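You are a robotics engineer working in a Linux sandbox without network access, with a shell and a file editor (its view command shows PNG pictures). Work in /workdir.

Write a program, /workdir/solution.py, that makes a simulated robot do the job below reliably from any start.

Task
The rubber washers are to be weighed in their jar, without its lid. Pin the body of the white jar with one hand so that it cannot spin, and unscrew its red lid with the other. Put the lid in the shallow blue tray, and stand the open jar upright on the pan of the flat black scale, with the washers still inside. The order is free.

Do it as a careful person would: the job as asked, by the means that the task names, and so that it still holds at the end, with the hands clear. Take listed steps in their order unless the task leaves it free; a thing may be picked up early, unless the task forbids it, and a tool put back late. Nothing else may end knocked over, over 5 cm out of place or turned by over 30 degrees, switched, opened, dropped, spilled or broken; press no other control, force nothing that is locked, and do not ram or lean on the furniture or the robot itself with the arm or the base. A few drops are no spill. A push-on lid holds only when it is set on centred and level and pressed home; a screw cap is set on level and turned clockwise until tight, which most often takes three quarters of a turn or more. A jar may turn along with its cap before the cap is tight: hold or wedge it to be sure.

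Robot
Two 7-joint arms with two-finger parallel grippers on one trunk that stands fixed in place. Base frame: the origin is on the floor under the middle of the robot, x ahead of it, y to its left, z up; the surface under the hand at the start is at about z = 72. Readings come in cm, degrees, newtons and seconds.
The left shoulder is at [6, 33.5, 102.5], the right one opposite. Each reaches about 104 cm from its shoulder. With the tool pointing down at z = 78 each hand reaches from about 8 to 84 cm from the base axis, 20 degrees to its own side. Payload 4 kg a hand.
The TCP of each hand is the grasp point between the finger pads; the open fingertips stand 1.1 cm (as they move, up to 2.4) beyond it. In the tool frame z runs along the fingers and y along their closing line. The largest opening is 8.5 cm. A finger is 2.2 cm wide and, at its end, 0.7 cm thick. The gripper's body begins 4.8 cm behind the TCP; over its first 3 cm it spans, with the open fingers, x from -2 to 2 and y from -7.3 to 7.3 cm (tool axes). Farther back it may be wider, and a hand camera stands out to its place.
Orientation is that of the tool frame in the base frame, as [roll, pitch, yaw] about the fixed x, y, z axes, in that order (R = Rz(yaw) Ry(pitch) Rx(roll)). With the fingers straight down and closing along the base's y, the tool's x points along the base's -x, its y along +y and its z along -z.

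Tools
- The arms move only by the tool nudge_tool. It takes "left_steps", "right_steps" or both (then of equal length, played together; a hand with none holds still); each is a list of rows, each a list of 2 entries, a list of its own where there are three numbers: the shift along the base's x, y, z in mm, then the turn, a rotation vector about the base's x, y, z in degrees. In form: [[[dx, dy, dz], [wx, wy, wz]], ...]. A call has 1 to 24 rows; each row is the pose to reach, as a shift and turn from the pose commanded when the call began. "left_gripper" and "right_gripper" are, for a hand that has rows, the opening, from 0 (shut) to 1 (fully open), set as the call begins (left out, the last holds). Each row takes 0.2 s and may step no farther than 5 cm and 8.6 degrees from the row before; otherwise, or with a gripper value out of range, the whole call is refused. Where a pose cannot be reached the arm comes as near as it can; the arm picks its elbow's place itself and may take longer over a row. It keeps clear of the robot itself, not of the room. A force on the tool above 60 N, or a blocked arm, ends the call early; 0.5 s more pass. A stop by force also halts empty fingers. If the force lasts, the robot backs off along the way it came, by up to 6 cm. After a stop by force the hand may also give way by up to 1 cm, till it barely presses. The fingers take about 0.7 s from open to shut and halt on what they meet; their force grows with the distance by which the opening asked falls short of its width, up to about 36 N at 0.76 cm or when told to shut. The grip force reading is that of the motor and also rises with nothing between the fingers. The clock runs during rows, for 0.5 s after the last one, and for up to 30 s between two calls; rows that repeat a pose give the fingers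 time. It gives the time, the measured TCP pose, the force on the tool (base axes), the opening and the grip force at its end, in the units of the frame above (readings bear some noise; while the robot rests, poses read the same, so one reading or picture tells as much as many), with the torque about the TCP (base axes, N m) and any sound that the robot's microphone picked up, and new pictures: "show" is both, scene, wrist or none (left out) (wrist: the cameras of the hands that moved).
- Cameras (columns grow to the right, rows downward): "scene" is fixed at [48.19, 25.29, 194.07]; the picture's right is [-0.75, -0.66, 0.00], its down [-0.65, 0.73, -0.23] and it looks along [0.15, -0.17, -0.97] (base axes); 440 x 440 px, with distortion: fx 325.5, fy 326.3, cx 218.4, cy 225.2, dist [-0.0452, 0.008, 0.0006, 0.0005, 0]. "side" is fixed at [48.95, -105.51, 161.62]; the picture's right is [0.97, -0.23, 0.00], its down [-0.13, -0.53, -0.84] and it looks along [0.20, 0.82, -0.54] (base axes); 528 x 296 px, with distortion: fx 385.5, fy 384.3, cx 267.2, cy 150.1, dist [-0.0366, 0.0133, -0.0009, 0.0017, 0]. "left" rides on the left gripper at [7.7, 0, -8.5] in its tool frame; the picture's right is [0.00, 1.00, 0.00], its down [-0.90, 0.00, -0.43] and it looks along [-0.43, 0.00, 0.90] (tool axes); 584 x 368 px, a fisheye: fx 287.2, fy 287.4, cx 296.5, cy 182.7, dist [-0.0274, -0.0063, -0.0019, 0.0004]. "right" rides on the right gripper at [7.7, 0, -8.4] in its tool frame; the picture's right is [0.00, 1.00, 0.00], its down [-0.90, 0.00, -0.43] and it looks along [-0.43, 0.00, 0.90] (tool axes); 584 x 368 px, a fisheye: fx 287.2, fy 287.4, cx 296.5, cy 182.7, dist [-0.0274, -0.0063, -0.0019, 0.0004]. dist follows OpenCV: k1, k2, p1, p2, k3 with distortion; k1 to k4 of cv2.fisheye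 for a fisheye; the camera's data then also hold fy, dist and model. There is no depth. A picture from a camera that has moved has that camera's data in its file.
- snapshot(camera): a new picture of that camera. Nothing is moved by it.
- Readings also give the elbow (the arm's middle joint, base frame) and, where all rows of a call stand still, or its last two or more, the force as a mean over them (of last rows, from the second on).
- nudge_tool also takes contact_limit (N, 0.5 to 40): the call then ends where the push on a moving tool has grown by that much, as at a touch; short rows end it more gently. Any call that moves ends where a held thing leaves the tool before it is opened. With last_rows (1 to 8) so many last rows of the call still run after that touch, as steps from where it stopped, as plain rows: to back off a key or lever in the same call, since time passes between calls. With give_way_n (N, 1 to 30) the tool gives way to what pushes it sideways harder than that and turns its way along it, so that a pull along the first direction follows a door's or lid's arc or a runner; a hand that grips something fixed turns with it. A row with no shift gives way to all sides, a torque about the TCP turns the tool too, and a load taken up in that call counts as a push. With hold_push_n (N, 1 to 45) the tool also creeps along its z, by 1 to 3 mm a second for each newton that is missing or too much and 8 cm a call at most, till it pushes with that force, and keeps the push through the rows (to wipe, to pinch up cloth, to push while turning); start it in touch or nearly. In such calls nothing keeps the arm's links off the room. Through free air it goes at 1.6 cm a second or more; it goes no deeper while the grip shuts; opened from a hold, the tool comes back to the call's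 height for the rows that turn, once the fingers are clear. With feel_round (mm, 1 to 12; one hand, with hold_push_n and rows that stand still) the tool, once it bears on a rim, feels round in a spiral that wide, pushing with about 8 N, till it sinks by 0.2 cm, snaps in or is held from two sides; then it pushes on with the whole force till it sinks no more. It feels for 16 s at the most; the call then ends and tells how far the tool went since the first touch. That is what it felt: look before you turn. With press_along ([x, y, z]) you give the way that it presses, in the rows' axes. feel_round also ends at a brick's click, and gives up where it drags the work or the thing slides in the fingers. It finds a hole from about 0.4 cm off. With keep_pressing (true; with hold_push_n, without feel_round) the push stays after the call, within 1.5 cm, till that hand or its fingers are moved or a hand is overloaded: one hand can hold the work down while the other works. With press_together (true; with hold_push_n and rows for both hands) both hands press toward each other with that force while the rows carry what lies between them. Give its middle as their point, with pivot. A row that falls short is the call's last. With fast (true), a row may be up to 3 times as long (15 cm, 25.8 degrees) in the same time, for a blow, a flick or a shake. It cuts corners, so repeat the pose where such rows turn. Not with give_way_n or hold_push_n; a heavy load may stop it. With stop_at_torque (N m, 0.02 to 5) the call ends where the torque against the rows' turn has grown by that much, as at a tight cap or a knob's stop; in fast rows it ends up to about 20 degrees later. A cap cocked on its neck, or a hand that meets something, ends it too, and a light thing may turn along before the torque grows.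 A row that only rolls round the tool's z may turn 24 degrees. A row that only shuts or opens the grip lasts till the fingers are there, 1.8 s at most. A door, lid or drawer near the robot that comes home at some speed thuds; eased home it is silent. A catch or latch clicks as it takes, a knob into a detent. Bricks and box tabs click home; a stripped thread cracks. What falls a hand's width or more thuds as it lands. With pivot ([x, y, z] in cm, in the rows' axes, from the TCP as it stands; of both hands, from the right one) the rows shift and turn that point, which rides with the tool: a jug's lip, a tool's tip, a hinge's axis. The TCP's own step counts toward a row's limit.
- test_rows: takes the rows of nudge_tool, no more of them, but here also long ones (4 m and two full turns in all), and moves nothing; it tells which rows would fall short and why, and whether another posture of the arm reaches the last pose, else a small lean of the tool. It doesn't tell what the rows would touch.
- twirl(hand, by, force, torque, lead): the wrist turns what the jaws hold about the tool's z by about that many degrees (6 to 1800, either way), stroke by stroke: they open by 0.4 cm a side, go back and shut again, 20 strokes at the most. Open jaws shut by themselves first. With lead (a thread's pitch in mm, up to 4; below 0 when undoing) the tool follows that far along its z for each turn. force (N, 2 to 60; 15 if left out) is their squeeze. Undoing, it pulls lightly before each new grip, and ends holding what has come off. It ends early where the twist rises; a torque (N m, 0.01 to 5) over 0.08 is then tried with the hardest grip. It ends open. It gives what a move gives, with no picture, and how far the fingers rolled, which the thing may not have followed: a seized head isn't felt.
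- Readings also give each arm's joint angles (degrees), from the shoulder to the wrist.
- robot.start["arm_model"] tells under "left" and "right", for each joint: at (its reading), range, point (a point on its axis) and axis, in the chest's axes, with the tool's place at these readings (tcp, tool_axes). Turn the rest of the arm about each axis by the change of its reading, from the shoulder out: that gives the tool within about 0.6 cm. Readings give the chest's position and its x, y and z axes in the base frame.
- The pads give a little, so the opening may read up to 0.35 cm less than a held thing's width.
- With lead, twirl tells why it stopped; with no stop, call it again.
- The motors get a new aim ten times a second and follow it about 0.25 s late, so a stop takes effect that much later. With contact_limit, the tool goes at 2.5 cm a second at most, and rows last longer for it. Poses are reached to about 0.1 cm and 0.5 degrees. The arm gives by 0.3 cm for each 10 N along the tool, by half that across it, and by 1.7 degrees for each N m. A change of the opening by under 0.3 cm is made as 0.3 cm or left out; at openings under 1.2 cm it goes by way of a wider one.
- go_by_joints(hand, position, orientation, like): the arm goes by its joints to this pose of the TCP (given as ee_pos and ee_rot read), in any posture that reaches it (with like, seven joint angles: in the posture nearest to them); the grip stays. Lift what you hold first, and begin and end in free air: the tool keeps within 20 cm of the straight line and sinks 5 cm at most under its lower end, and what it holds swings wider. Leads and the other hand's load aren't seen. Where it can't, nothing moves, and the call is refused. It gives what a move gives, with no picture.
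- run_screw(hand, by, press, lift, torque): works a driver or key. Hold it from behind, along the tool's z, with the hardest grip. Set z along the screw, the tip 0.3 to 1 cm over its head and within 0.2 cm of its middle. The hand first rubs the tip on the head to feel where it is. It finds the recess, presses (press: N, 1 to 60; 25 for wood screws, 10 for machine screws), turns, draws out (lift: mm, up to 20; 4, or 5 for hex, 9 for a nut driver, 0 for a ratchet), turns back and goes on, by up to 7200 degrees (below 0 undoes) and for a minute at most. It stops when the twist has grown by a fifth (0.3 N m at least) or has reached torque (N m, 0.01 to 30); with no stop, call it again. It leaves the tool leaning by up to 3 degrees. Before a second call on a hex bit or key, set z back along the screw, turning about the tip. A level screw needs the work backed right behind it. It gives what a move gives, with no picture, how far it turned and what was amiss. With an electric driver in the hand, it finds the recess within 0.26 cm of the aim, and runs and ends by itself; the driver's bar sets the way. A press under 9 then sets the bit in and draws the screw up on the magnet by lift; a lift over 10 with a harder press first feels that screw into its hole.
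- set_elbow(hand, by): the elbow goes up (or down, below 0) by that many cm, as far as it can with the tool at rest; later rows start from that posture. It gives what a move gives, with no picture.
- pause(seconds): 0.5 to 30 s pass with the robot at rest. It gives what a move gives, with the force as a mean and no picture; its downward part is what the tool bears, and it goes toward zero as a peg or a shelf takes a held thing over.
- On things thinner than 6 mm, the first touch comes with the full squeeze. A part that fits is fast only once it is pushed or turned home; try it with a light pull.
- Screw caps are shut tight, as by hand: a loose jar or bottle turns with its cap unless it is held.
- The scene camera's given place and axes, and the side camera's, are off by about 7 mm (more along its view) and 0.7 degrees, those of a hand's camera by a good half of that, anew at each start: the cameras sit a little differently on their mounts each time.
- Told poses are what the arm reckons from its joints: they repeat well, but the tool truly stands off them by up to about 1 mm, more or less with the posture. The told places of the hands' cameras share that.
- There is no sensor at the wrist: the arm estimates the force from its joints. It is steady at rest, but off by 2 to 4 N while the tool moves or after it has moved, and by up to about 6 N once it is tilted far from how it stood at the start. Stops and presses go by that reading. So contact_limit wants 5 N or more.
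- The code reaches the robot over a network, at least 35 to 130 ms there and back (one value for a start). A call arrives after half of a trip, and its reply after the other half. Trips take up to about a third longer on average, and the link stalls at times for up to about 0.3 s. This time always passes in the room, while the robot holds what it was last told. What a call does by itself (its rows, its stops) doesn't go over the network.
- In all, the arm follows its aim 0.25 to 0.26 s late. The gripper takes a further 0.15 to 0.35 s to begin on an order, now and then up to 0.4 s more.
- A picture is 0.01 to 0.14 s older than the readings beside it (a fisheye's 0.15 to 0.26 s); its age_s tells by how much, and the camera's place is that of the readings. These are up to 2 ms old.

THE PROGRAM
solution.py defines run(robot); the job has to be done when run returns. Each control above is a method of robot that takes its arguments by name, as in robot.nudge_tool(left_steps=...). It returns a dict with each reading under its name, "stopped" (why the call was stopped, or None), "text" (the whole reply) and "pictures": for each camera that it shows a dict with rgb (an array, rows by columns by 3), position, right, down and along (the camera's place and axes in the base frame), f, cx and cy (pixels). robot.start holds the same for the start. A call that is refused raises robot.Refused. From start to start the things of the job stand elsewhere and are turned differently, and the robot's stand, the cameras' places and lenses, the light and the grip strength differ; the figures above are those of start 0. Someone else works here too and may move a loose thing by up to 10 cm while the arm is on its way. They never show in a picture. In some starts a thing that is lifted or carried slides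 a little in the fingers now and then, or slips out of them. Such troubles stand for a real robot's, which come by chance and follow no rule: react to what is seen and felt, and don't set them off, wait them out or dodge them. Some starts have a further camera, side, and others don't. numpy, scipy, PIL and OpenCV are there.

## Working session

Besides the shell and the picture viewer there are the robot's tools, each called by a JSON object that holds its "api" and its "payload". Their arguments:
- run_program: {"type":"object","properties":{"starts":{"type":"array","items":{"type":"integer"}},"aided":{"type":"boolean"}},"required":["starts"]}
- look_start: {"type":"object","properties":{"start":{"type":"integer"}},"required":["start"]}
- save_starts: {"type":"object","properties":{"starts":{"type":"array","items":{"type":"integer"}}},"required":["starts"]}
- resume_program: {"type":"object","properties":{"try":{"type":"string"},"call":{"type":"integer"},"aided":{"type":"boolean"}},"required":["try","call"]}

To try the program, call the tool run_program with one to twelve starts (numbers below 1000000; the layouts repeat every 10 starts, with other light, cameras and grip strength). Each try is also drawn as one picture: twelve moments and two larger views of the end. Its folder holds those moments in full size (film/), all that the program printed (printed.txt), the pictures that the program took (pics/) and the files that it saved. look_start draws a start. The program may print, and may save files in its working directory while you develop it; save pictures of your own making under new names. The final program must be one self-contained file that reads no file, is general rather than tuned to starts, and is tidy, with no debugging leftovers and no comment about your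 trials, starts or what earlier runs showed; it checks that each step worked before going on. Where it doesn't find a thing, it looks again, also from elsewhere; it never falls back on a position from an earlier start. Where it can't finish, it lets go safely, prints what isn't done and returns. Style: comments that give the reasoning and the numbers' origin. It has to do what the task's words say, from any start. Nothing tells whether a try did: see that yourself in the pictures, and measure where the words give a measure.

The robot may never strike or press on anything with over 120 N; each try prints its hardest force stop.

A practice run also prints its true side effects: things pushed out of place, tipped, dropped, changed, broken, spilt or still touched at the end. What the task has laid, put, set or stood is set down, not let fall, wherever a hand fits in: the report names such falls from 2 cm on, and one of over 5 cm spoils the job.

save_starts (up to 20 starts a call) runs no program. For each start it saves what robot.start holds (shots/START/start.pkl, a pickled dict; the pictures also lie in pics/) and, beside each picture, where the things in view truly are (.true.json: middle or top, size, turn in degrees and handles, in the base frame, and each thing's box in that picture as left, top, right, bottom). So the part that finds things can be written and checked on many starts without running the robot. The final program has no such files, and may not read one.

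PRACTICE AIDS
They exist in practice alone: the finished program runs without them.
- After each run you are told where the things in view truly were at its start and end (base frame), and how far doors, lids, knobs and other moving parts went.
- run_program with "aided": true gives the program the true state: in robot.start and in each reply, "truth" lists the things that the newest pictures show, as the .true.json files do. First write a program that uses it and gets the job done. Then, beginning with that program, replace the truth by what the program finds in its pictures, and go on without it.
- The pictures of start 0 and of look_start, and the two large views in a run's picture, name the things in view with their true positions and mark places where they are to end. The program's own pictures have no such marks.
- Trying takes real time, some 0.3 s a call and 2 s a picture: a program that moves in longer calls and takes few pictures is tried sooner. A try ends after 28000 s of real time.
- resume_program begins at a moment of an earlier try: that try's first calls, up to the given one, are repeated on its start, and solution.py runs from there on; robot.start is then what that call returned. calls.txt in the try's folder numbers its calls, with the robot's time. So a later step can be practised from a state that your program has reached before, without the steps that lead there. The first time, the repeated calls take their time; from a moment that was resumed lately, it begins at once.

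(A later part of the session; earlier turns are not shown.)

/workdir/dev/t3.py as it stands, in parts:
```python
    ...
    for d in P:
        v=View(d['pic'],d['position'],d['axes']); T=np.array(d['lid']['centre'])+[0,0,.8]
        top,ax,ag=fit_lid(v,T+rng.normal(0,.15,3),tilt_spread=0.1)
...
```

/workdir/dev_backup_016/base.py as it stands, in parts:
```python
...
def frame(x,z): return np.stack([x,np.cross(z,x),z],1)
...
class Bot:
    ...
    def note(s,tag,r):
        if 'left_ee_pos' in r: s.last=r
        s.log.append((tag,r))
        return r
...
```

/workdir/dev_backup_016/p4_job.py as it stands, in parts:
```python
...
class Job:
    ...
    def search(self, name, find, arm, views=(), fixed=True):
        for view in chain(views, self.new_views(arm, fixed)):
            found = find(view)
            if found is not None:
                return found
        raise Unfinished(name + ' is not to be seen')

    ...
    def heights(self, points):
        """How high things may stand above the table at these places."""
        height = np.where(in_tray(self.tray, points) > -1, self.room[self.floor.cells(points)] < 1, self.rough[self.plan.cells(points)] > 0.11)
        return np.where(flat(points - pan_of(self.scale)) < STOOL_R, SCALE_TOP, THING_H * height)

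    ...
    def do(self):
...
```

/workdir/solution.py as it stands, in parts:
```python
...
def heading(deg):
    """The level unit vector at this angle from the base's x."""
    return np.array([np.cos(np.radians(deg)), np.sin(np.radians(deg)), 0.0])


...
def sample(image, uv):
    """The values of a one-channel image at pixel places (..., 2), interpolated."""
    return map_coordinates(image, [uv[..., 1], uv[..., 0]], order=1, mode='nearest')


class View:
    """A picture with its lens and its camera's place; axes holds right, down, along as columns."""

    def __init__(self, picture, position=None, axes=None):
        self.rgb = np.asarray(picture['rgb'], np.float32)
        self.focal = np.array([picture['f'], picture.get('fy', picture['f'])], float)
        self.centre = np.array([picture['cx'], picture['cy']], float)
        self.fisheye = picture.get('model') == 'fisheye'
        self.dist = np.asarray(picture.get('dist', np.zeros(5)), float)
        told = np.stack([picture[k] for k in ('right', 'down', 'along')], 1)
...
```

```bash
cd /workdir/dev; cat > p1_geom.py <<'E'
"""Unscrew the jar's lid, lay it in the tray, and stand the open jar on the scale.

The right hand grips the jar's body from the side, sets it down where both arms have room, and pins it
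there. The left hand undoes the lid from above in short strokes and lays it on a bare part of the tray's
floor. Then the right hand carries the jar, upright all the way, to the scale's pan.

The cameras give no depth, so each thing is found by its colour and shape and then measured by fitting
its outline, whose size is known, to the picture's edges. The fixed cameras are 1 to 2 cm off at the
table and only give a first guess: whatever is gripped or set down is aimed by a hand camera, and its
last centimetre is felt. Units are cm, degrees and newtons, in the base frame.
"""
from itertools import chain

import cv2
import numpy as np
from scipy.ndimage import map_coordinates
from scipy.optimize import least_squares
from scipy.spatial.transform import Rotation

UP = np.array([0.0, 0.0, 1.0])
LEVEL = np.zeros(3)

# The table's given height (measured again at the jar), and the part of it that the arms can reach.
TABLE_Z = 72.0
BENCH = (20.0, -70.0), (110.0, 80.0)

# The things' sizes, measured beforehand. Where they stand is always taken from pictures.
JAR_H, RIM_R = 8.0, 3.59                       # the open jar; its rim is narrower than its 8 cm body
LID_R, LID_H, LID_BEVEL = 4.0, 1.6, 0.05
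LID_TOP = 8.3                                  # height of the shut jar
TRAY_HALF, TRAY_RIM, TRAY_FLOOR = (18.0, 13.5), 3.5, 0.3
SCALE_HALF, SCALE_H = (11.0, 8.5), 1.8
DISPLAY_AT, DISPLAY_HALF = 8.5, (1.35, 3.15)   # the display lies this far from the scale's middle,
PAN_AT = -1.8                                  # and the pan's middle this far the other way
SCALE_TOP, STOOL_R = 11.8, 19.0                # the scale stands on a stool: the pan's height, the stool's radius
THING_H = 4.5                                  # the tallest of the loose fittings


# ---------------------------------------------------------------- geometry and cameras

def heading(deg):
    """The level unit vector at this angle from the base's x."""
    return np.array([np.cos(np.radians(deg)), np.sin(np.radians(deg)), 0.0])


def bearing(v):
    """The angle of a vector from the base's x, seen from above."""
    return float(np.degrees(np.arctan2(v[1], v[0])))


def flat(v):
    """The length of vectors seen from above."""
    return np.linalg.norm(np.asarray(v)[..., :2], axis=-1)


def unit(v):
    return v / np.linalg.norm(v, axis=-1, keepdims=True)


def wrap(deg):
    return (deg + 180.0) % 360.0 - 180.0


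def spin(rotvec):
    return Rotation.from_rotvec(rotvec, degrees=True).as_matrix()


def turn_between(before, after):
    return Rotation.from_matrix(after @ before.T).as_rotvec(degrees=True)


def tilt_of(axis):
    """The rotation vector that tips the vertical onto axis."""
    return np.degrees(np.arctan2(flat(axis), axis[2])) * heading(bearing(axis) + 90)


class View:
    """A picture with its lens and its camera's place; axes holds right, down, along as columns."""

    def __init__(self, picture, position=None, axes=None):
        self.rgb = np.asarray(picture['rgb'], np.float32)
        self.focal = np.array([picture['f'], picture.get('fy', picture['f'])], float)
        self.centre = np.array([picture['cx'], picture['cy']], float)
        self.fisheye = picture.get('model') == 'fisheye'
        self.dist = np.asarray(picture.get('dist', np.zeros(5)), float)
        told = np.stack([picture[k] for k in ('right', 'down', 'along')], 1)
        self.axes = Rotation.from_matrix(told).as_matrix() if axes is None else axes
        self.position = np.asarray(picture['position'] if position is None else position, float)

    def pixels(self, local):
        """Pixel places of points in the camera's own axes, by OpenCV's lens models; far off if behind it."""
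        x, y, z = np.moveaxis(local, -1, 0)
        k = self.dist
        if self.fisheye:
            r = np.maximum(np.hypot(x, y), 1e-9)
            angle = np.arctan2(r, z)
            a2 = angle ** 2
            s = angle * (1 + a2 * (k[0] + a2 * (k[1] + a2 * (k[2] + a2 * k[3])))) / r
            u, v = x * s, y * s
        else:
            a, b = x / np.maximum(z, 1e-3), y / np.maximum(z, 1e-3)
            r2 = a * a + b * b
            s = 1 + r2 * (k[0] + r2 * (k[1] + r2 * k[4]))
            u = a * s + 2 * k[2] * a * b + k[3] * (r2 + 2 * a * a)
            v = b * s + k[2] * (r2 + 2 * b * b) + 2 * k[3] * a * b
        uv = np.stack([u, v], -1) * self.focal + self.centre
        return np.where((z > 0.2 * np.hypot(x, y))[..., None], uv, -1e3)

    def project(self, points):
        return self.pixels((np.asarray(points, float) - self.position) @ self.axes)

    def sees(self, uv):
        height, width = self.rgb.shape[:2]
        return ((uv >= 2) & (uv <= [width - 3, height - 3])).all(-1)

    def pixels_per_cm(self, point):
        return self.focal[0] / np.linalg.norm(self.position - point[:3])


def sample(image, uv):
    """The values of a one-channel image at pixel places (..., 2), interpolated."""
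    return map_coordinates(image, [uv[..., 1], uv[..., 0]], order=1, mode='nearest')


def find_edges(signal, uv, normals, reach, line=False):
    """Along each normal, the steepest rise of signal (with line: its crest) within reach pixels.

    Gives its offset, as the middle of the peak's upper half, and its strength; 0 at the end of the reach.
    """
    steps = np.arange(-reach - 0.5, reach + 0.51, 0.25)
    profile = sample(signal, uv[:, None] + steps[None, :, None] * normals[:, None])
    strength = profile[:, 2:-2] if line else profile[:, 4:] - profile[:, :-4]
    steps = steps[2:-2]
    best, most = strength.argmax(1), strength.max(1)
    weight = np.maximum(strength - 0.5 * most[:, None], 0) * (np.abs(steps - steps[best][:, None]) <= 1.5)
    offset = (weight * steps).sum(1) / np.maximum(weight.sum(1), 1e-9)
    return offset, np.where((best > 0) & (best < len(steps) - 1), most, 0.0)


def outline_normals(project, points, along, out):
    """Pixel places of an outline's points, and its outward normals in the picture."""
    uv = project(points)
    tangent = project(points + 0.01 * along) - uv + 1e-12
    normals = unit(np.stack([tangent[:, 1], -tangent[:, 0]], 1))
    return uv, normals * np.sign(((project(points + 0.01 * out) - uv) * normals).sum(1))[:, None]


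def pad_outline():
    """Points on the open fingers' outline in the tool frame, with the directions along it and outward."""
    # From, to, outward, count. The edges follow from the finger's given size (2.2 wide, 0.7 thick,
    # 8.5 apart, 1.1 beyond the TCP); their last millimetre was measured in hand-camera pictures.
    edges = [((1.1, 4.365, 0.85), (1.1, 4.8, 0.88), (0, 0, 1), 8),
             ((1.1, 4.9, 0.7), (1.1, 4.945, 0.35), (0, 1, 0), 5),
             ((0.7, 4.275, 1.15), (-0.8, 4.275, 1.15), (0, -1, 0), 10),
             ((-1.1, 4.305, 0.6), (-1.1, 4.305, -2.05), (0, -1, 0), 14)]
    points = np.concatenate([np.linspace(a, b, n) for a, b, _, n in edges])
    along = np.concatenate([np.tile(unit(np.subtract(b, a)), (n, 1)) for a, b, _, n in edges])
    out = np.concatenate([np.tile(o, (n, 1)) for _, _, o, n in edges])
    return [np.concatenate([p, p * [1, -1, 1]]) for p in (points, along, out)]


def calibrate_mount(views, position, axes):
    """The hand camera's true place and axes in the tool frame, and the share of the outline that fits.

    The told place is off by about 0.4 cm, but the open jaws clear the jar by only 0.25 cm a side. The
    black fingers are in every picture at a known place, so their outline shows where the camera sits.
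    """
    signals = [np.log(cv2.GaussianBlur(v.rgb.max(2), (0, 0), 0.6) + 25) for v in views]
    points, along, out = pad_outline()

    def project(x, p):
        return views[0].pixels((p - position - x[:3]) @ (axes @ spin(x[3:])))

    # First the shift alone, on a coarse grid that spans over four times the stated error, then a fine one.
    _, normals = outline_normals(lambda p: project(np.zeros(6), p), points, along, out)
    shift = np.zeros(3)
    for span, count, gap in ((1.8, 37, 2.0), (0.12, 9, 1.0)):
        steps = np.linspace(-span, span, count)
        shifts = shift + np.stack(np.meshgrid(steps, steps, steps), -1).reshape(-1, 3)
        uv = views[0].pixels((points - position - shifts[:, None]) @ axes)
        rise = sum(np.clip(sample(s, uv + gap * normals) - sample(s, uv - gap * normals), -0.1, 0.3)
                   for s in signals)
        shift = shifts[rise.sum(1).argmax()]

    # Then shift and turn together, each held near the told value by about its stated error.
    x = np.r_[shift, 0, 0, 0]
    for reach in (2.5, 2.0):
        uv, normals = outline_normals(lambda p: project(x, p), points, along, out)
        offset, strength = np.moveaxis([find_edges(s, uv, normals, reach) for s in signals], 1, 0)
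        weight = np.clip(strength / 0.15, 0, 1) / np.sqrt(len(views))

        def misses(y):
            return ((project(y, points) - uv) * normals).sum(1) - offset

        x = least_squares(lambda y: np.r_[(misses(y) * weight).ravel(), y[:3] / 0.4, y[3:] / 0.3], x,
                          loss='soft_l1', f_scale=0.5).x
    fits = ((np.abs(misses(x)) < 0.8) & (strength > 0.05)).any(0).mean()
    return position + x[:3], axes @ spin(x[3:]), fits
E
cat > p2_find.py <<'E'


# ---------------------------------------------------------------- finding the things
# spot_* searches the whole bench for a template, fit_* measures from that guess, and find_* does both
# and judges the result. The limits there lie between what the thing scores in a clear view (0.8 to 1)
# and what its surroundings score, so that a partly hidden thing still passes. Colours and edges are
# judged by ratios, since the light and the cameras vary.

class Plan:
    """A level grid of the base frame, onto which pictures are laid as seen from straight above."""

    def __init__(self, low, high, z, cell):
        self.low, self.cell = np.asarray(low, float)[:2], cell
        x, y = (np.arange(a, b + cell / 2, cell) for a, b in zip(self.low, high))
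        self.points = np.stack(np.meshgrid(x, y, [z], indexing='ij'), -1)[:, :, 0]

    def lay(self, view):
        """The picture's colours on the grid, and which cells the camera sees."""
        uv = view.project(self.points).astype(np.float32)
        return cv2.remap(view.rgb, uv[..., 0], uv[..., 1], cv2.INTER_LINEAR), view.sees(uv)

    def cells(self, points):
        """The indices of the cells nearest to points."""
        index = np.rint((points[..., :2] - self.low) / self.cell).astype(int)
        return tuple(np.moveaxis(np.clip(index, 0, np.array(self.points.shape[:2]) - 1), -1, 0))

    def offsets(self, radius, yaw=0.0):
        """The places of the cells round a template's middle, in axes turned by yaw."""
        steps = np.arange(-int(radius / self.cell), int(radius / self.cell) + 1) * self.cell
        x, y = np.meshgrid(steps, steps, indexing='ij')
        c, s, _ = heading(yaw)
        return c * x + s * y, c * y - s * x


def mean_under(image, template):
    """At each cell, the image's mean under a template (a mask) centred there."""
    kernel = template.astype(np.float32)
    return cv2.filter2D(image.astype(np.float32), -1, kernel / kernel.sum(), borderType=cv2.BORDER_CONSTANT)


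def peak(score):
    return np.unravel_index(score.argmax(), score.shape)


def is_red(rgb):
    """Red, but not the orange or brown of brass, wood and card, whose green is well above their blue."""
    r, g, b = np.moveaxis(rgb, -1, 0)
    return (r - g > 0.2 * r + 8) & (g - b < 0.25 * (r - g))


def is_blue(rgb):
    r, _, b = np.moveaxis(rgb, -1, 0)
    return b - r > 0.24 * b + 5


def log_light(level):
    """Brightness on a scale of ratios; the added 15 keeps the grain of black parts small."""
    return np.log(level + 15)


def fit_outline(view, passes, outline, x, spread, line=False):
    """Adjust the numbers x till their outline lies on the picture's edges; also gives which points fit.

    Each pass is a signal that rises outward, by about 1 a pixel at a clear edge, and how many pixels to
    search. outline(x, base) decides by base which sides face the camera, so that this stays the same
    within a pass. spread is how far each number may be off its guess. Far misses count little.
    """
    guess = x = np.asarray(x, float)
    for signal, reach in passes:
        uv, normals = outline_normals(view.project, *outline(x, x))
        offset, strength = find_edges(signal, uv, normals, reach, line)
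        seen = view.sees(uv) & view.sees(uv + offset[:, None] * normals)
        weight, usual_miss, base = seen * np.clip(strength, 0, 1), max(0.5, reach / 6), x

        def misses(y):
            return ((view.project(outline(y, base)[0]) - uv) * normals).sum(1) - offset

        def misfit(y):
            miss = misses(y) / usual_miss
            damped = usual_miss * np.sign(miss) * np.sqrt(np.log1p(miss ** 2))
            return np.r_[weight * damped, 0.5 * (y - guess) / spread]

        x = least_squares(misfit, x, max_nfev=15).x
    return x, seen & (np.abs(misses(x)) < 1.2) & (strength > 0.4)


def axis_of(x):
    """The axis of a disc x = (middle, slope along x, slope along y)."""
    return unit(np.array([x[3], x[4], 1.0]))


def circle(centre, axis, radius, count=72):
    """Points round a circle, with the directions along it and outward."""
    first = unit(np.cross([0.0, 1.0, 0.0], axis))
    angles = np.linspace(0, 2 * np.pi, count, endpoint=False)[:, None]
    out = np.cos(angles) * first + np.sin(angles) * np.cross(axis, first)
    return centre + radius * out, np.cross(axis, out), out


def rectangle(x, half, corner):
    """Points on a level rectangle x = (middle, yaw), short of its corners, with the directions along and out."""
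    points, along, out = [], [], []
    for side in range(4):
        normal, tangent = heading(x[3] + 90 * side), heading(x[3] + 90 * side + 90)
        length = half[(side + 1) % 2] - corner
        points.append(x[:3] + half[side % 2] * normal + np.linspace(-length, length, 24)[:, None] * tangent)
        along.append(np.tile(tangent, (24, 1)))
        out.append(np.tile(normal, (24, 1)))
    return [np.concatenate(p) for p in (points, along, out)]


def facing(view, points, _, out):
    """The sine of the angle at which the camera sees the wall under each point of an outline."""
    return (unit(view.position - points) * out).sum(1)


def spot_lid(view, z):
    """Where on the level z a red disc of the lid's size shows with no red round it, and how well (up to 1)."""
    plan = Plan(*BENCH, z, 0.4)
    rgb, seen = plan.lay(view)
    red = is_red(rgb) & seen
    off_rim = np.hypot(*plan.offsets(LID_R + 3)) - LID_R
    score = mean_under(red, off_rim < -0.5) - 1.5 * mean_under(red, (off_rim > 1.5) & (off_rim < 3))
    score = cv2.GaussianBlur(score, (0, 0), 1.5)
    return plan.points[peak(score)], score.max()


def fit_lid(view, top, axis=UP, height_spread=1.0, tilt_spread=0.05):
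    """The middle of the lid's top and its axis, from its red outline; with the share of that which fits."""
    def outline(x, base):
        points, along, out = circle(x[:3], axis_of(x), LID_R)
        # Toward the camera the outline is the wall's foot, unless the ribbed wall is seen at under
        # 20 degrees: then it looks dark, and the red ends at the top's edge all round.
        sine = facing(view, *circle(base[:3], axis_of(base), LID_R))
        wall = (sine > 0) & (sine.max() > 0.35)
        return points - np.where(wall[:, None], LID_H * axis_of(x), LID_BEVEL * (out + axis_of(x))), along, out

    # The hue ignores shading and draws the outline in from afar; the plain difference places it exactly.
    red, green, _ = np.moveaxis(cv2.GaussianBlur(view.rgb, (0, 0), 0.7), -1, 0)
    hue, plain = (green - red) / (red + 30) / 0.05, (green - red) / 6.0
    passes = [(signal, max(2.5, reach * view.pixels_per_cm(top)))
              for signal, reach in ((hue, 1.2), (hue, 0.6), (plain, 0.2), (plain, 0.12))]
    x, fits = fit_outline(view, passes, outline, np.r_[top, axis[:2] / axis[2]],
                          [3, 3, height_spread, tilt_spread, tilt_spread])
    return x[:3], axis_of(x), fits.mean()


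def find_lid(view, levels, near=False):
    """The middle of the lid's top, if it shows at one of these heights. Only a near view measures the height."""
    for z in levels:
        guess, score = spot_lid(view, z - 0.5)
        if score > 0.6:
            top, _, fits = fit_lid(view, np.r_[guess[:2], z], UP, *((1.0, 0.05) if near else (0.01, 5e-4)))
            note('lid', top, score, fits)
            if fits > 0.55:
                return top
    return None


def lid_pose(view, top):
    """The top's middle and the axis of a lid that may lie aslant; under 5 degrees it counts as level."""
    # A tilted disc has two poses with much the same outline, so tilts of 25 degrees are tried all round.
    guesses = [UP] + [unit(UP + 0.45 * heading(a)) for a in range(0, 360, 60)]
    seen, axis, _ = max((fit_lid(view, top, guess, tilt_spread=0.3) for guess in guesses),
                        key=lambda fit: fit[2] - 0.1 * flat(fit[1]))
    return (seen, axis) if flat(axis) > 0.09 else (top, UP)


def spot_rim(view, z):
    """Where on the level z a thin bright ring of the open jar's size shows, and how well (up to 1)."""
    plan = Plan(*BENCH, z, 0.25)
    rgb, seen = plan.lay(view)
    light = log_light(rgb.min(2)) * seen
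    a, b = plan.offsets(5)
    off_rim, sector = np.hypot(a, b) - RIM_R, np.degrees(np.arctan2(b, a)) % 360 // 30
    score = 0
    for k in range(12):  # Each sector's vote is capped, so that one strong straight edge cannot win.
        inside, rim, outside = (mean_under(light, (sector == k) & (np.abs(off_rim - r) < 0.2))
                                for r in (-0.7, 0, 0.7))
        score = score + (np.clip((rim - inside) / 0.15, -1, 1) + np.clip((rim - outside) / 0.15, -1, 1)) / 24
    return plan.points[peak(score)], score.max()


def fit_rim(view, top, height_spread=1.0, tilt_spread=0.05):
    """The middle of the open jar's rim, a white line 0.2 cm wide, with the share of it that fits."""
    cm, light = view.pixels_per_cm(top), log_light(view.rgb.min(2))
    light = cv2.GaussianBlur(light, (0, 0), max(0.5, 0.06 * cm))
    crest = (cv2.GaussianBlur(light, (0, 0), 0.5) - cv2.GaussianBlur(light, (0, 0), max(1.5, 0.2 * cm))) / 0.03
    passes = [(crest, max(2.0, reach * cm)) for reach in (1.0, 0.5, 0.2, 0.1)]
    x, fits = fit_outline(view, passes, lambda x, _: circle(x[:3], axis_of(x), RIM_R), np.r_[top, 0, 0],
                          [3, 3, height_spread, tilt_spread, tilt_spread], line=True)
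    return x[:3], fits.mean()


def find_rim(view, levels, near=False):
    """The middle of the open jar's rim, if it shows upright at one of these heights."""
    for z in levels:
        guess, score = spot_rim(view, z)
        if score > 0.62:
            top, fits = fit_rim(view, guess, 1.0 if near else 0.01)
            note('rim', top, score, fits)
            if fits > 0.85:  # White has no telling colour, so nearly the whole ring is asked for.
                return top
    return None


def spot_tray(view, z):
    """The tray-sized rectangle (middle, yaw) on the level z that best holds the blue, and how well (up to 1)."""
    plan = Plan(*BENCH, z, 0.7)
    rgb, seen = plan.lay(view)
    blue = is_blue(rgb) & seen
    guesses = []
    for yaw in range(0, 180, 4):
        a, b = plan.offsets(26, yaw)
        outside = np.maximum(np.abs(a) - TRAY_HALF[0], np.abs(b) - TRAY_HALF[1])
        # Fittings hide part of the floor, so the band along the walls counts most.
        score = (0.4 * mean_under(blue, outside < 0) + 0.6 * mean_under(blue, (outside < 0) & (outside > -3))
                 - mean_under(blue, (outside > 0) & (outside < 3)))
        guesses.append((np.r_[plan.points[peak(score)], yaw], score.max()))
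    return max(guesses, key=lambda guess: guess[1])


def fit_tray(view, tray):
    """The tray's rim (middle, yaw) from its blue outline, with the share of that which fits."""
    def outline(x, base):  # x[4] lets the outline grow a little, as blur makes it do.
        points, along, out = rectangle(x, TRAY_HALF, 1.0)
        wall = facing(view, *rectangle(base, TRAY_HALF, 1.0)) > 0
        return points + x[4] * out - wall[:, None] * TRAY_RIM * UP, along, out

    red, _, blue = np.moveaxis(cv2.GaussianBlur(view.rgb, (0, 0), 0.8), -1, 0)
    hue = (red - blue) / (blue + 30) / 0.04
    passes = [(hue, max(2.5, reach * view.pixels_per_cm(tray))) for reach in (2, 1, 0.4)]
    x, fits = fit_outline(view, passes, outline, np.r_[tray, 0], [2, 2, 0.01, 5, 0.1])
    return x[:4], fits.mean()


def find_tray(view, table):
    """The tray's rim (middle, yaw), if it shows."""
    guess, score = spot_tray(view, table + TRAY_RIM)
    if score > 0.5:
        tray, fits = fit_tray(view, guess)
        note('tray', tray, score, fits)
        if fits > 0.55:
            return tray
    return None


def in_tray(tray, points):
    """How far points lie inside the tray's rim (below 0: outside)."""
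    offset = points - tray[:3]
    return np.minimum(TRAY_HALF[0] - np.abs(offset @ heading(tray[3])),
                      TRAY_HALF[1] - np.abs(offset @ heading(tray[3] + 90)))


def tray_room(views, tray):
    """A plan of the tray's floor, and at each cell the distance to the nearest wall or thing in the tray."""
    plan = Plan(tray[:2] - 24, tray[:2] + 24, tray[2] - TRAY_RIM + TRAY_FLOOR, 0.25)
    bare = np.zeros(plan.points.shape[:2], bool)
    for view in views:  # Floor that any view shows blue is bare; in the others it lay behind something.
        rgb, seen = plan.lay(view)
        bare |= is_blue(cv2.GaussianBlur(rgb, (0, 0), 1.0)) & seen
    bare = cv2.medianBlur(bare.astype(np.uint8), 3) & (in_tray(tray, plan.points) > 0.3)
    return plan, cv2.distanceTransform(bare, cv2.DIST_L2, 5) * plan.cell


def spot_scale(view, z):
    """The six likeliest places (middle, yaw toward the display) of a dark slab with a lit display at z."""
    plan = Plan(*BENCH, z, 0.5)
    rgb, seen = plan.lay(view)
    light = log_light(rgb.mean(2))
    # Fully dark is half the bench's brightness; fully lit is 2.5 times that close by, and not reddish.
    dark = np.clip((np.median(light[seen]) - light) / 0.7, 0, 1) * seen
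    lit = np.clip((light - cv2.erode(light, np.ones((9, 9)))) / 0.9, 0, 1) * (rgb[..., 1] >= rgb[..., 0] - 4) * seen
    scores = []
    for yaw in range(0, 360, 6):
        a, b = plan.offsets(16, yaw)
        outside = np.maximum(np.abs(a) - SCALE_HALF[0], np.abs(b) - SCALE_HALF[1])
        off_display = np.maximum(np.abs(a - DISPLAY_AT) - DISPLAY_HALF[0], np.abs(b) - DISPLAY_HALF[1])
        slab = (mean_under(dark, (outside < -0.5) & (off_display > 0.5))
                - 0.7 * mean_under(dark, (outside > 0) & (outside < 2)))
        display = (mean_under(lit, off_display < 0)
                   - mean_under(lit, (off_display > 0.7) & (off_display < 2) & (outside < -0.5)))
        scores.append(np.maximum(slab, 0) * np.maximum(display, 0))
    scores, guesses = np.array(scores), []
    for _ in range(6):  # Shadows and other black things score too; the outline tells them apart.
        k, i, j = peak(scores)
        guesses.append(np.r_[plan.points[i, j], 6 * k])
        scores[np.arange(k - 4, k + 5) % len(scores), max(i - 8, 0):i + 9, max(j - 8, 0):j + 9] = 0
    return guesses


def fit_scale(view, scale):
    """The scale's top (middle, yaw) from the outlines of slab and display, with the mean share that fits."""
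    def outline(x, base):
        points, along, out = rectangle(x, SCALE_HALF, 2.5)
        wall = facing(view, *rectangle(base, SCALE_HALF, 2.5)) > 0  # The black top plate is 0.3 thick.
        display = x[:4] + np.r_[DISPLAY_AT * heading(x[3]), 0]
        lit, lit_along, lit_out = (p[::2] for p in rectangle(display, DISPLAY_HALF, 0.3))
        out = np.r_[out, -lit_out]
        return np.r_[points - wall[:, None] * 0.3 * UP, lit] + x[4] * out, np.r_[along, lit_along], out

    light = log_light(cv2.GaussianBlur(view.rgb, (0, 0), 0.7).mean(2)) / 0.1
    passes = [(light, max(2.0, reach * view.pixels_per_cm(scale))) for reach in (1.2, 0.8, 0.4)]
    x, fits = fit_outline(view, passes, outline, np.r_[scale, 0], [2, 2, 0.01, 5, 0.03])
    slab, display = np.split(fits, [4 * 24])
    return x[:4], (slab.mean() + display.mean()) / 2


def find_scale(view, table):
    """The scale's top (middle, yaw), if it shows."""
    for guess in spot_scale(view, table + SCALE_TOP):
        scale, fits = fit_scale(view, guess)
        if fits > 0.6:
            note('scale', scale, fits)
            return scale
    return None


def clutter(views, plan):
    """How strongly each cell shows sharp edges, which things have, and bare table and soft shadows lack.

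    The median over the views drops what only one of them shows there; an unseen cell counts as taken.
    """
    maps = []
    for view in views:
        rgb, seen = plan.lay(view)
        light = log_light(rgb)
        detail = np.abs(cv2.GaussianBlur(light, (0, 0), 0.7) - cv2.GaussianBlur(light, (0, 0), 1.6)).max(2)
        maps.append(np.ma.masked_array(cv2.dilate(detail, np.ones((5, 5))), ~seen))
    return np.ma.median(np.ma.stack(maps), 0).filled(1.0)
E
cat > p3_arm.py <<'E'


# ---------------------------------------------------------------- moving an arm

# From the arm's model: the wrist lies 31 cm behind the TCP and can be 24 to 73 cm from the shoulder.
# Near those ends the arm lags and falls short, so a margin is kept.
WRIST_BACK, WRIST_RANGE = 31.0, (28.0, 68.0)


def stance(yaw, lean, tilt=LEVEL):
    """Tool axes with the camera's side toward yaw and the hand leaning that way from upright (below 0: away).

    The jaws close along a level line, unless the whole is tipped by the rotation vector tilt.
    """
    c, s, _ = heading(lean)
    x, z = c * heading(yaw) - s * UP, -s * heading(yaw) - c * UP
    return spin(tilt) @ np.stack([x, np.cross(z, x), z], 1)


class Arm:
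    """One arm, moved along straight lines between stances.

    Rows count from the pose last commanded, so it keeps book of that: position and axes, with the yaw,
    lean and tilt that they stand for. readings holds the newest readings, and both arms share it.
    """

    def __init__(self, robot, side, readings):
        self.robot, self.side, self.readings = robot, side, readings
        self.position, self.axes = self.pose()
        self.yaw, self.lean, self.tilt = bearing(self.axes[:, 0]), 0.0, LEVEL
        model = robot.start['arm_model'][side]
        self.shoulder = np.array(robot.start['chest position']) + model['point'][1]
        self.roll_sign = np.sign(model['axis'][6][2])
        told = View(robot.start['pictures'][side])
        self.told_mount = (told.position - self.position) @ self.axes, self.axes.T @ told.axes
        self.finger_views, self.mount, self.mount_fits = [], self.told_mount, 0.0
        self.calibrate(told)

    def read(self, name):
        return np.array(self.readings[self.side + '_' + name], float)

    def pose(self):
        """The TCP's measured position and axes."""
        return self.read('ee_pos'), Rotation.from_euler('xyz', self.read('ee_rot'), degrees=True).as_matrix()

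    def is_open(self):
        return self.read('grip_width') > 8.4

    def holds(self):
        """Whether the jaws press on the jar or the lid: both are 8 cm wide, and the pads give up to 0.35."""
        return 7.5 < self.read('grip_width') < 8.25 and self.read('grip_force') > 10

    def calibrate(self, view):
        """Add a picture of the open fingers, till their outline has shown against light ground nearly all round."""
        if self.mount_fits < 0.97:
            *mount, fits = calibrate_mount(self.finger_views + [view], *self.told_mount)
            note('mount', self.side, mount[0] - self.told_mount[0], fits)
            if fits > self.mount_fits:
                self.finger_views.append(view)
                self.mount, self.mount_fits = mount, fits

    def placed(self, picture):
        """A picture of this hand's camera, with the camera's calibrated place."""
        position, axes = self.pose()
        return View(picture, position + axes @ self.mount[0], axes @ self.mount[1])

    def rest(self):
        self.readings.update(self.robot.pause(seconds=0.5))

    def look(self):
        """A new view. A picture is up to 0.26 s older than the readings, so the arm rests first."""
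        self.rest()
        picture = self.robot.snapshot(camera=self.side)['pictures'][self.side]
        if self.is_open():
            self.calibrate(View(picture))
        return self.placed(picture)

    def aim(self, point, yaw, lean, distance):
        """The TCP's place that shows the point from that distance, 13 degrees up the picture, clear of the jaws."""
        sight = self.mount[1] @ spin([13, 0, 0]) @ UP
        return point - stance(yaw, lean) @ (self.mount[0] + distance * sight)

    def way_round(self, yaw):
        """The yaw, give or take full turns, that leaves the last joint nearest its middle."""
        roll = self.read('joint angles')[6]
        return min((self.yaw + wrap(yaw - self.yaw) + turns for turns in (-360, 0, 360)),
                   key=lambda y: abs(roll + self.roll_sign * (y - self.yaw)))

    def strain(self, position, axes):
        """By how much the wrist would lie outside its easy range of distances from the shoulder."""
        stretch = np.linalg.norm(position - WRIST_BACK * axes[:, 2] - self.shoulder, axis=-1)
        return np.abs(stretch - np.clip(stretch, *WRIST_RANGE))

    def nudge(self, rows, **options):
        self.readings.update(self.robot.nudge_tool(**{self.side + '_steps': rows}, **options))
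        return not self.readings['stopped']

    def grip(self, opening):
        self.nudge([[[0, 0, 0], [0, 0, 0]]], **{self.side + '_gripper': opening})

    def raise_elbow(self):
        """A hand that points nearly level draws the elbow down; it has to stay well above the bench."""
        if self.read('elbow')[2] < self.shoulder[2] + 12:
            self.readings.update(self.robot.set_elbow(hand=self.side, by=30))

    def go(self, position=None, yaw=None, lean=None, tilt=None, step=3.0, **options):
        """Move straight to a stance, step cm a row; what is left out stays. False if it was stopped on the way."""
        self.tilt = self.tilt if tilt is None else tilt
        begin = np.r_[self.position, self.yaw, self.lean, turn_between(stance(self.yaw, self.lean), self.axes)]
        end = np.r_[self.position if position is None else position,
                    self.yaw if yaw is None else yaw, self.lean if lean is None else lean, self.tilt]

        def axes_at(p):
            return stance(p[3], p[4], p[5:])

        # 7 degrees a row stay within the limit of 8.6, and a call takes 24 rows.
        shift, turn, tip = (np.linalg.norm(part) for part in np.split(end - begin, [3, 5]))
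        count = int(np.ceil(max(shift / step, (turn + tip) / 7.0, 1)))
        path = np.linspace(begin, end, count + 1)
        for first in range(0, count, 24):
            part = path[first:first + 25]
            rows = [[(10 * (p[:3] - self.position)).tolist(), turn_between(self.axes, axes_at(p)).tolist()]
                    for p in part[1:]]
            arrived, reached = self.nudge(rows, **options), part[-1]
            if not arrived:  # The command ended about where the path is nearest the measured pose.
                position, axes = self.pose()
                reached = min(np.linspace(part[0], part[-1], 200), key=lambda p: np.hypot(
                    np.linalg.norm(p[:3] - position), 0.1 * np.linalg.norm(turn_between(axes, axes_at(p)))))
            self.position, (self.yaw, self.lean), self.axes = reached[:3], reached[3:5], axes_at(reached)
            if not arrived:
                return False
        return True

    def fly(self, position=None, yaw=None, lean=None, tilt=None, **options):
        """Like go, in free air. There the tool must end on its aim, so a miss shows that the books are off."""
        if not self.go(position, yaw, lean, tilt, **options):
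            return False
        goal = self.position
        for attempt in range(3):
            position, axes = self.pose()
            shift, turn = np.linalg.norm(position - goal), np.linalg.norm(turn_between(axes, self.axes))
            if shift < 0.25 and turn < 1.2:  # 2.5 times the arm's stated accuracy.
                return True
            note('resync', shift, turn)
            self.position, self.axes = position, axes
            if attempt == 2 or shift > 3 or turn > 7 or not self.go(goal, step=1.0):
                return False

    def rise(self, z, **options):
        """Fly straight up to the height z, if the TCP is below it."""
        if self.position[2] < z:
            self.fly(np.r_[self.position[:2], z], **options)

    def travel(self, position, yaw, lean, over, tilt=LEVEL):
        """Fly to a stance; a long way is gone at the height over, at least."""
        yaw = self.way_round(yaw)
        self.rise(over)
        if abs(yaw - self.yaw) > 90 and min(lean, self.lean) < -40:
            self.fly(yaw=yaw, lean=0.0)  # A leaning hand would swing its wrist through a wide arc.
        if position[2] < over and flat(position - self.position) > 12:
            self.fly(np.r_[position[:2], over], yaw, lean, tilt)
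        return self.fly(position, yaw, lean, tilt)

    def lower(self, lowest):
        """Lower what is held till it bears on something; False if the TCP gets down to lowest without that.

        The force reading errs by nearly as much as the limit, so only a second stop at the same height counts.
        """
        stopped_at = np.inf
        for _ in range(6):
            if self.go(np.r_[self.position[:2], lowest], step=0.1, contact_limit=5) or not self.holds():
                return False
            height = self.pose()[0][2]
            if stopped_at - height < 0.05:
                self.go(np.r_[self.position[:2], height])
                return True
            stopped_at = height
        return False
E
```

```text
(no output)
```

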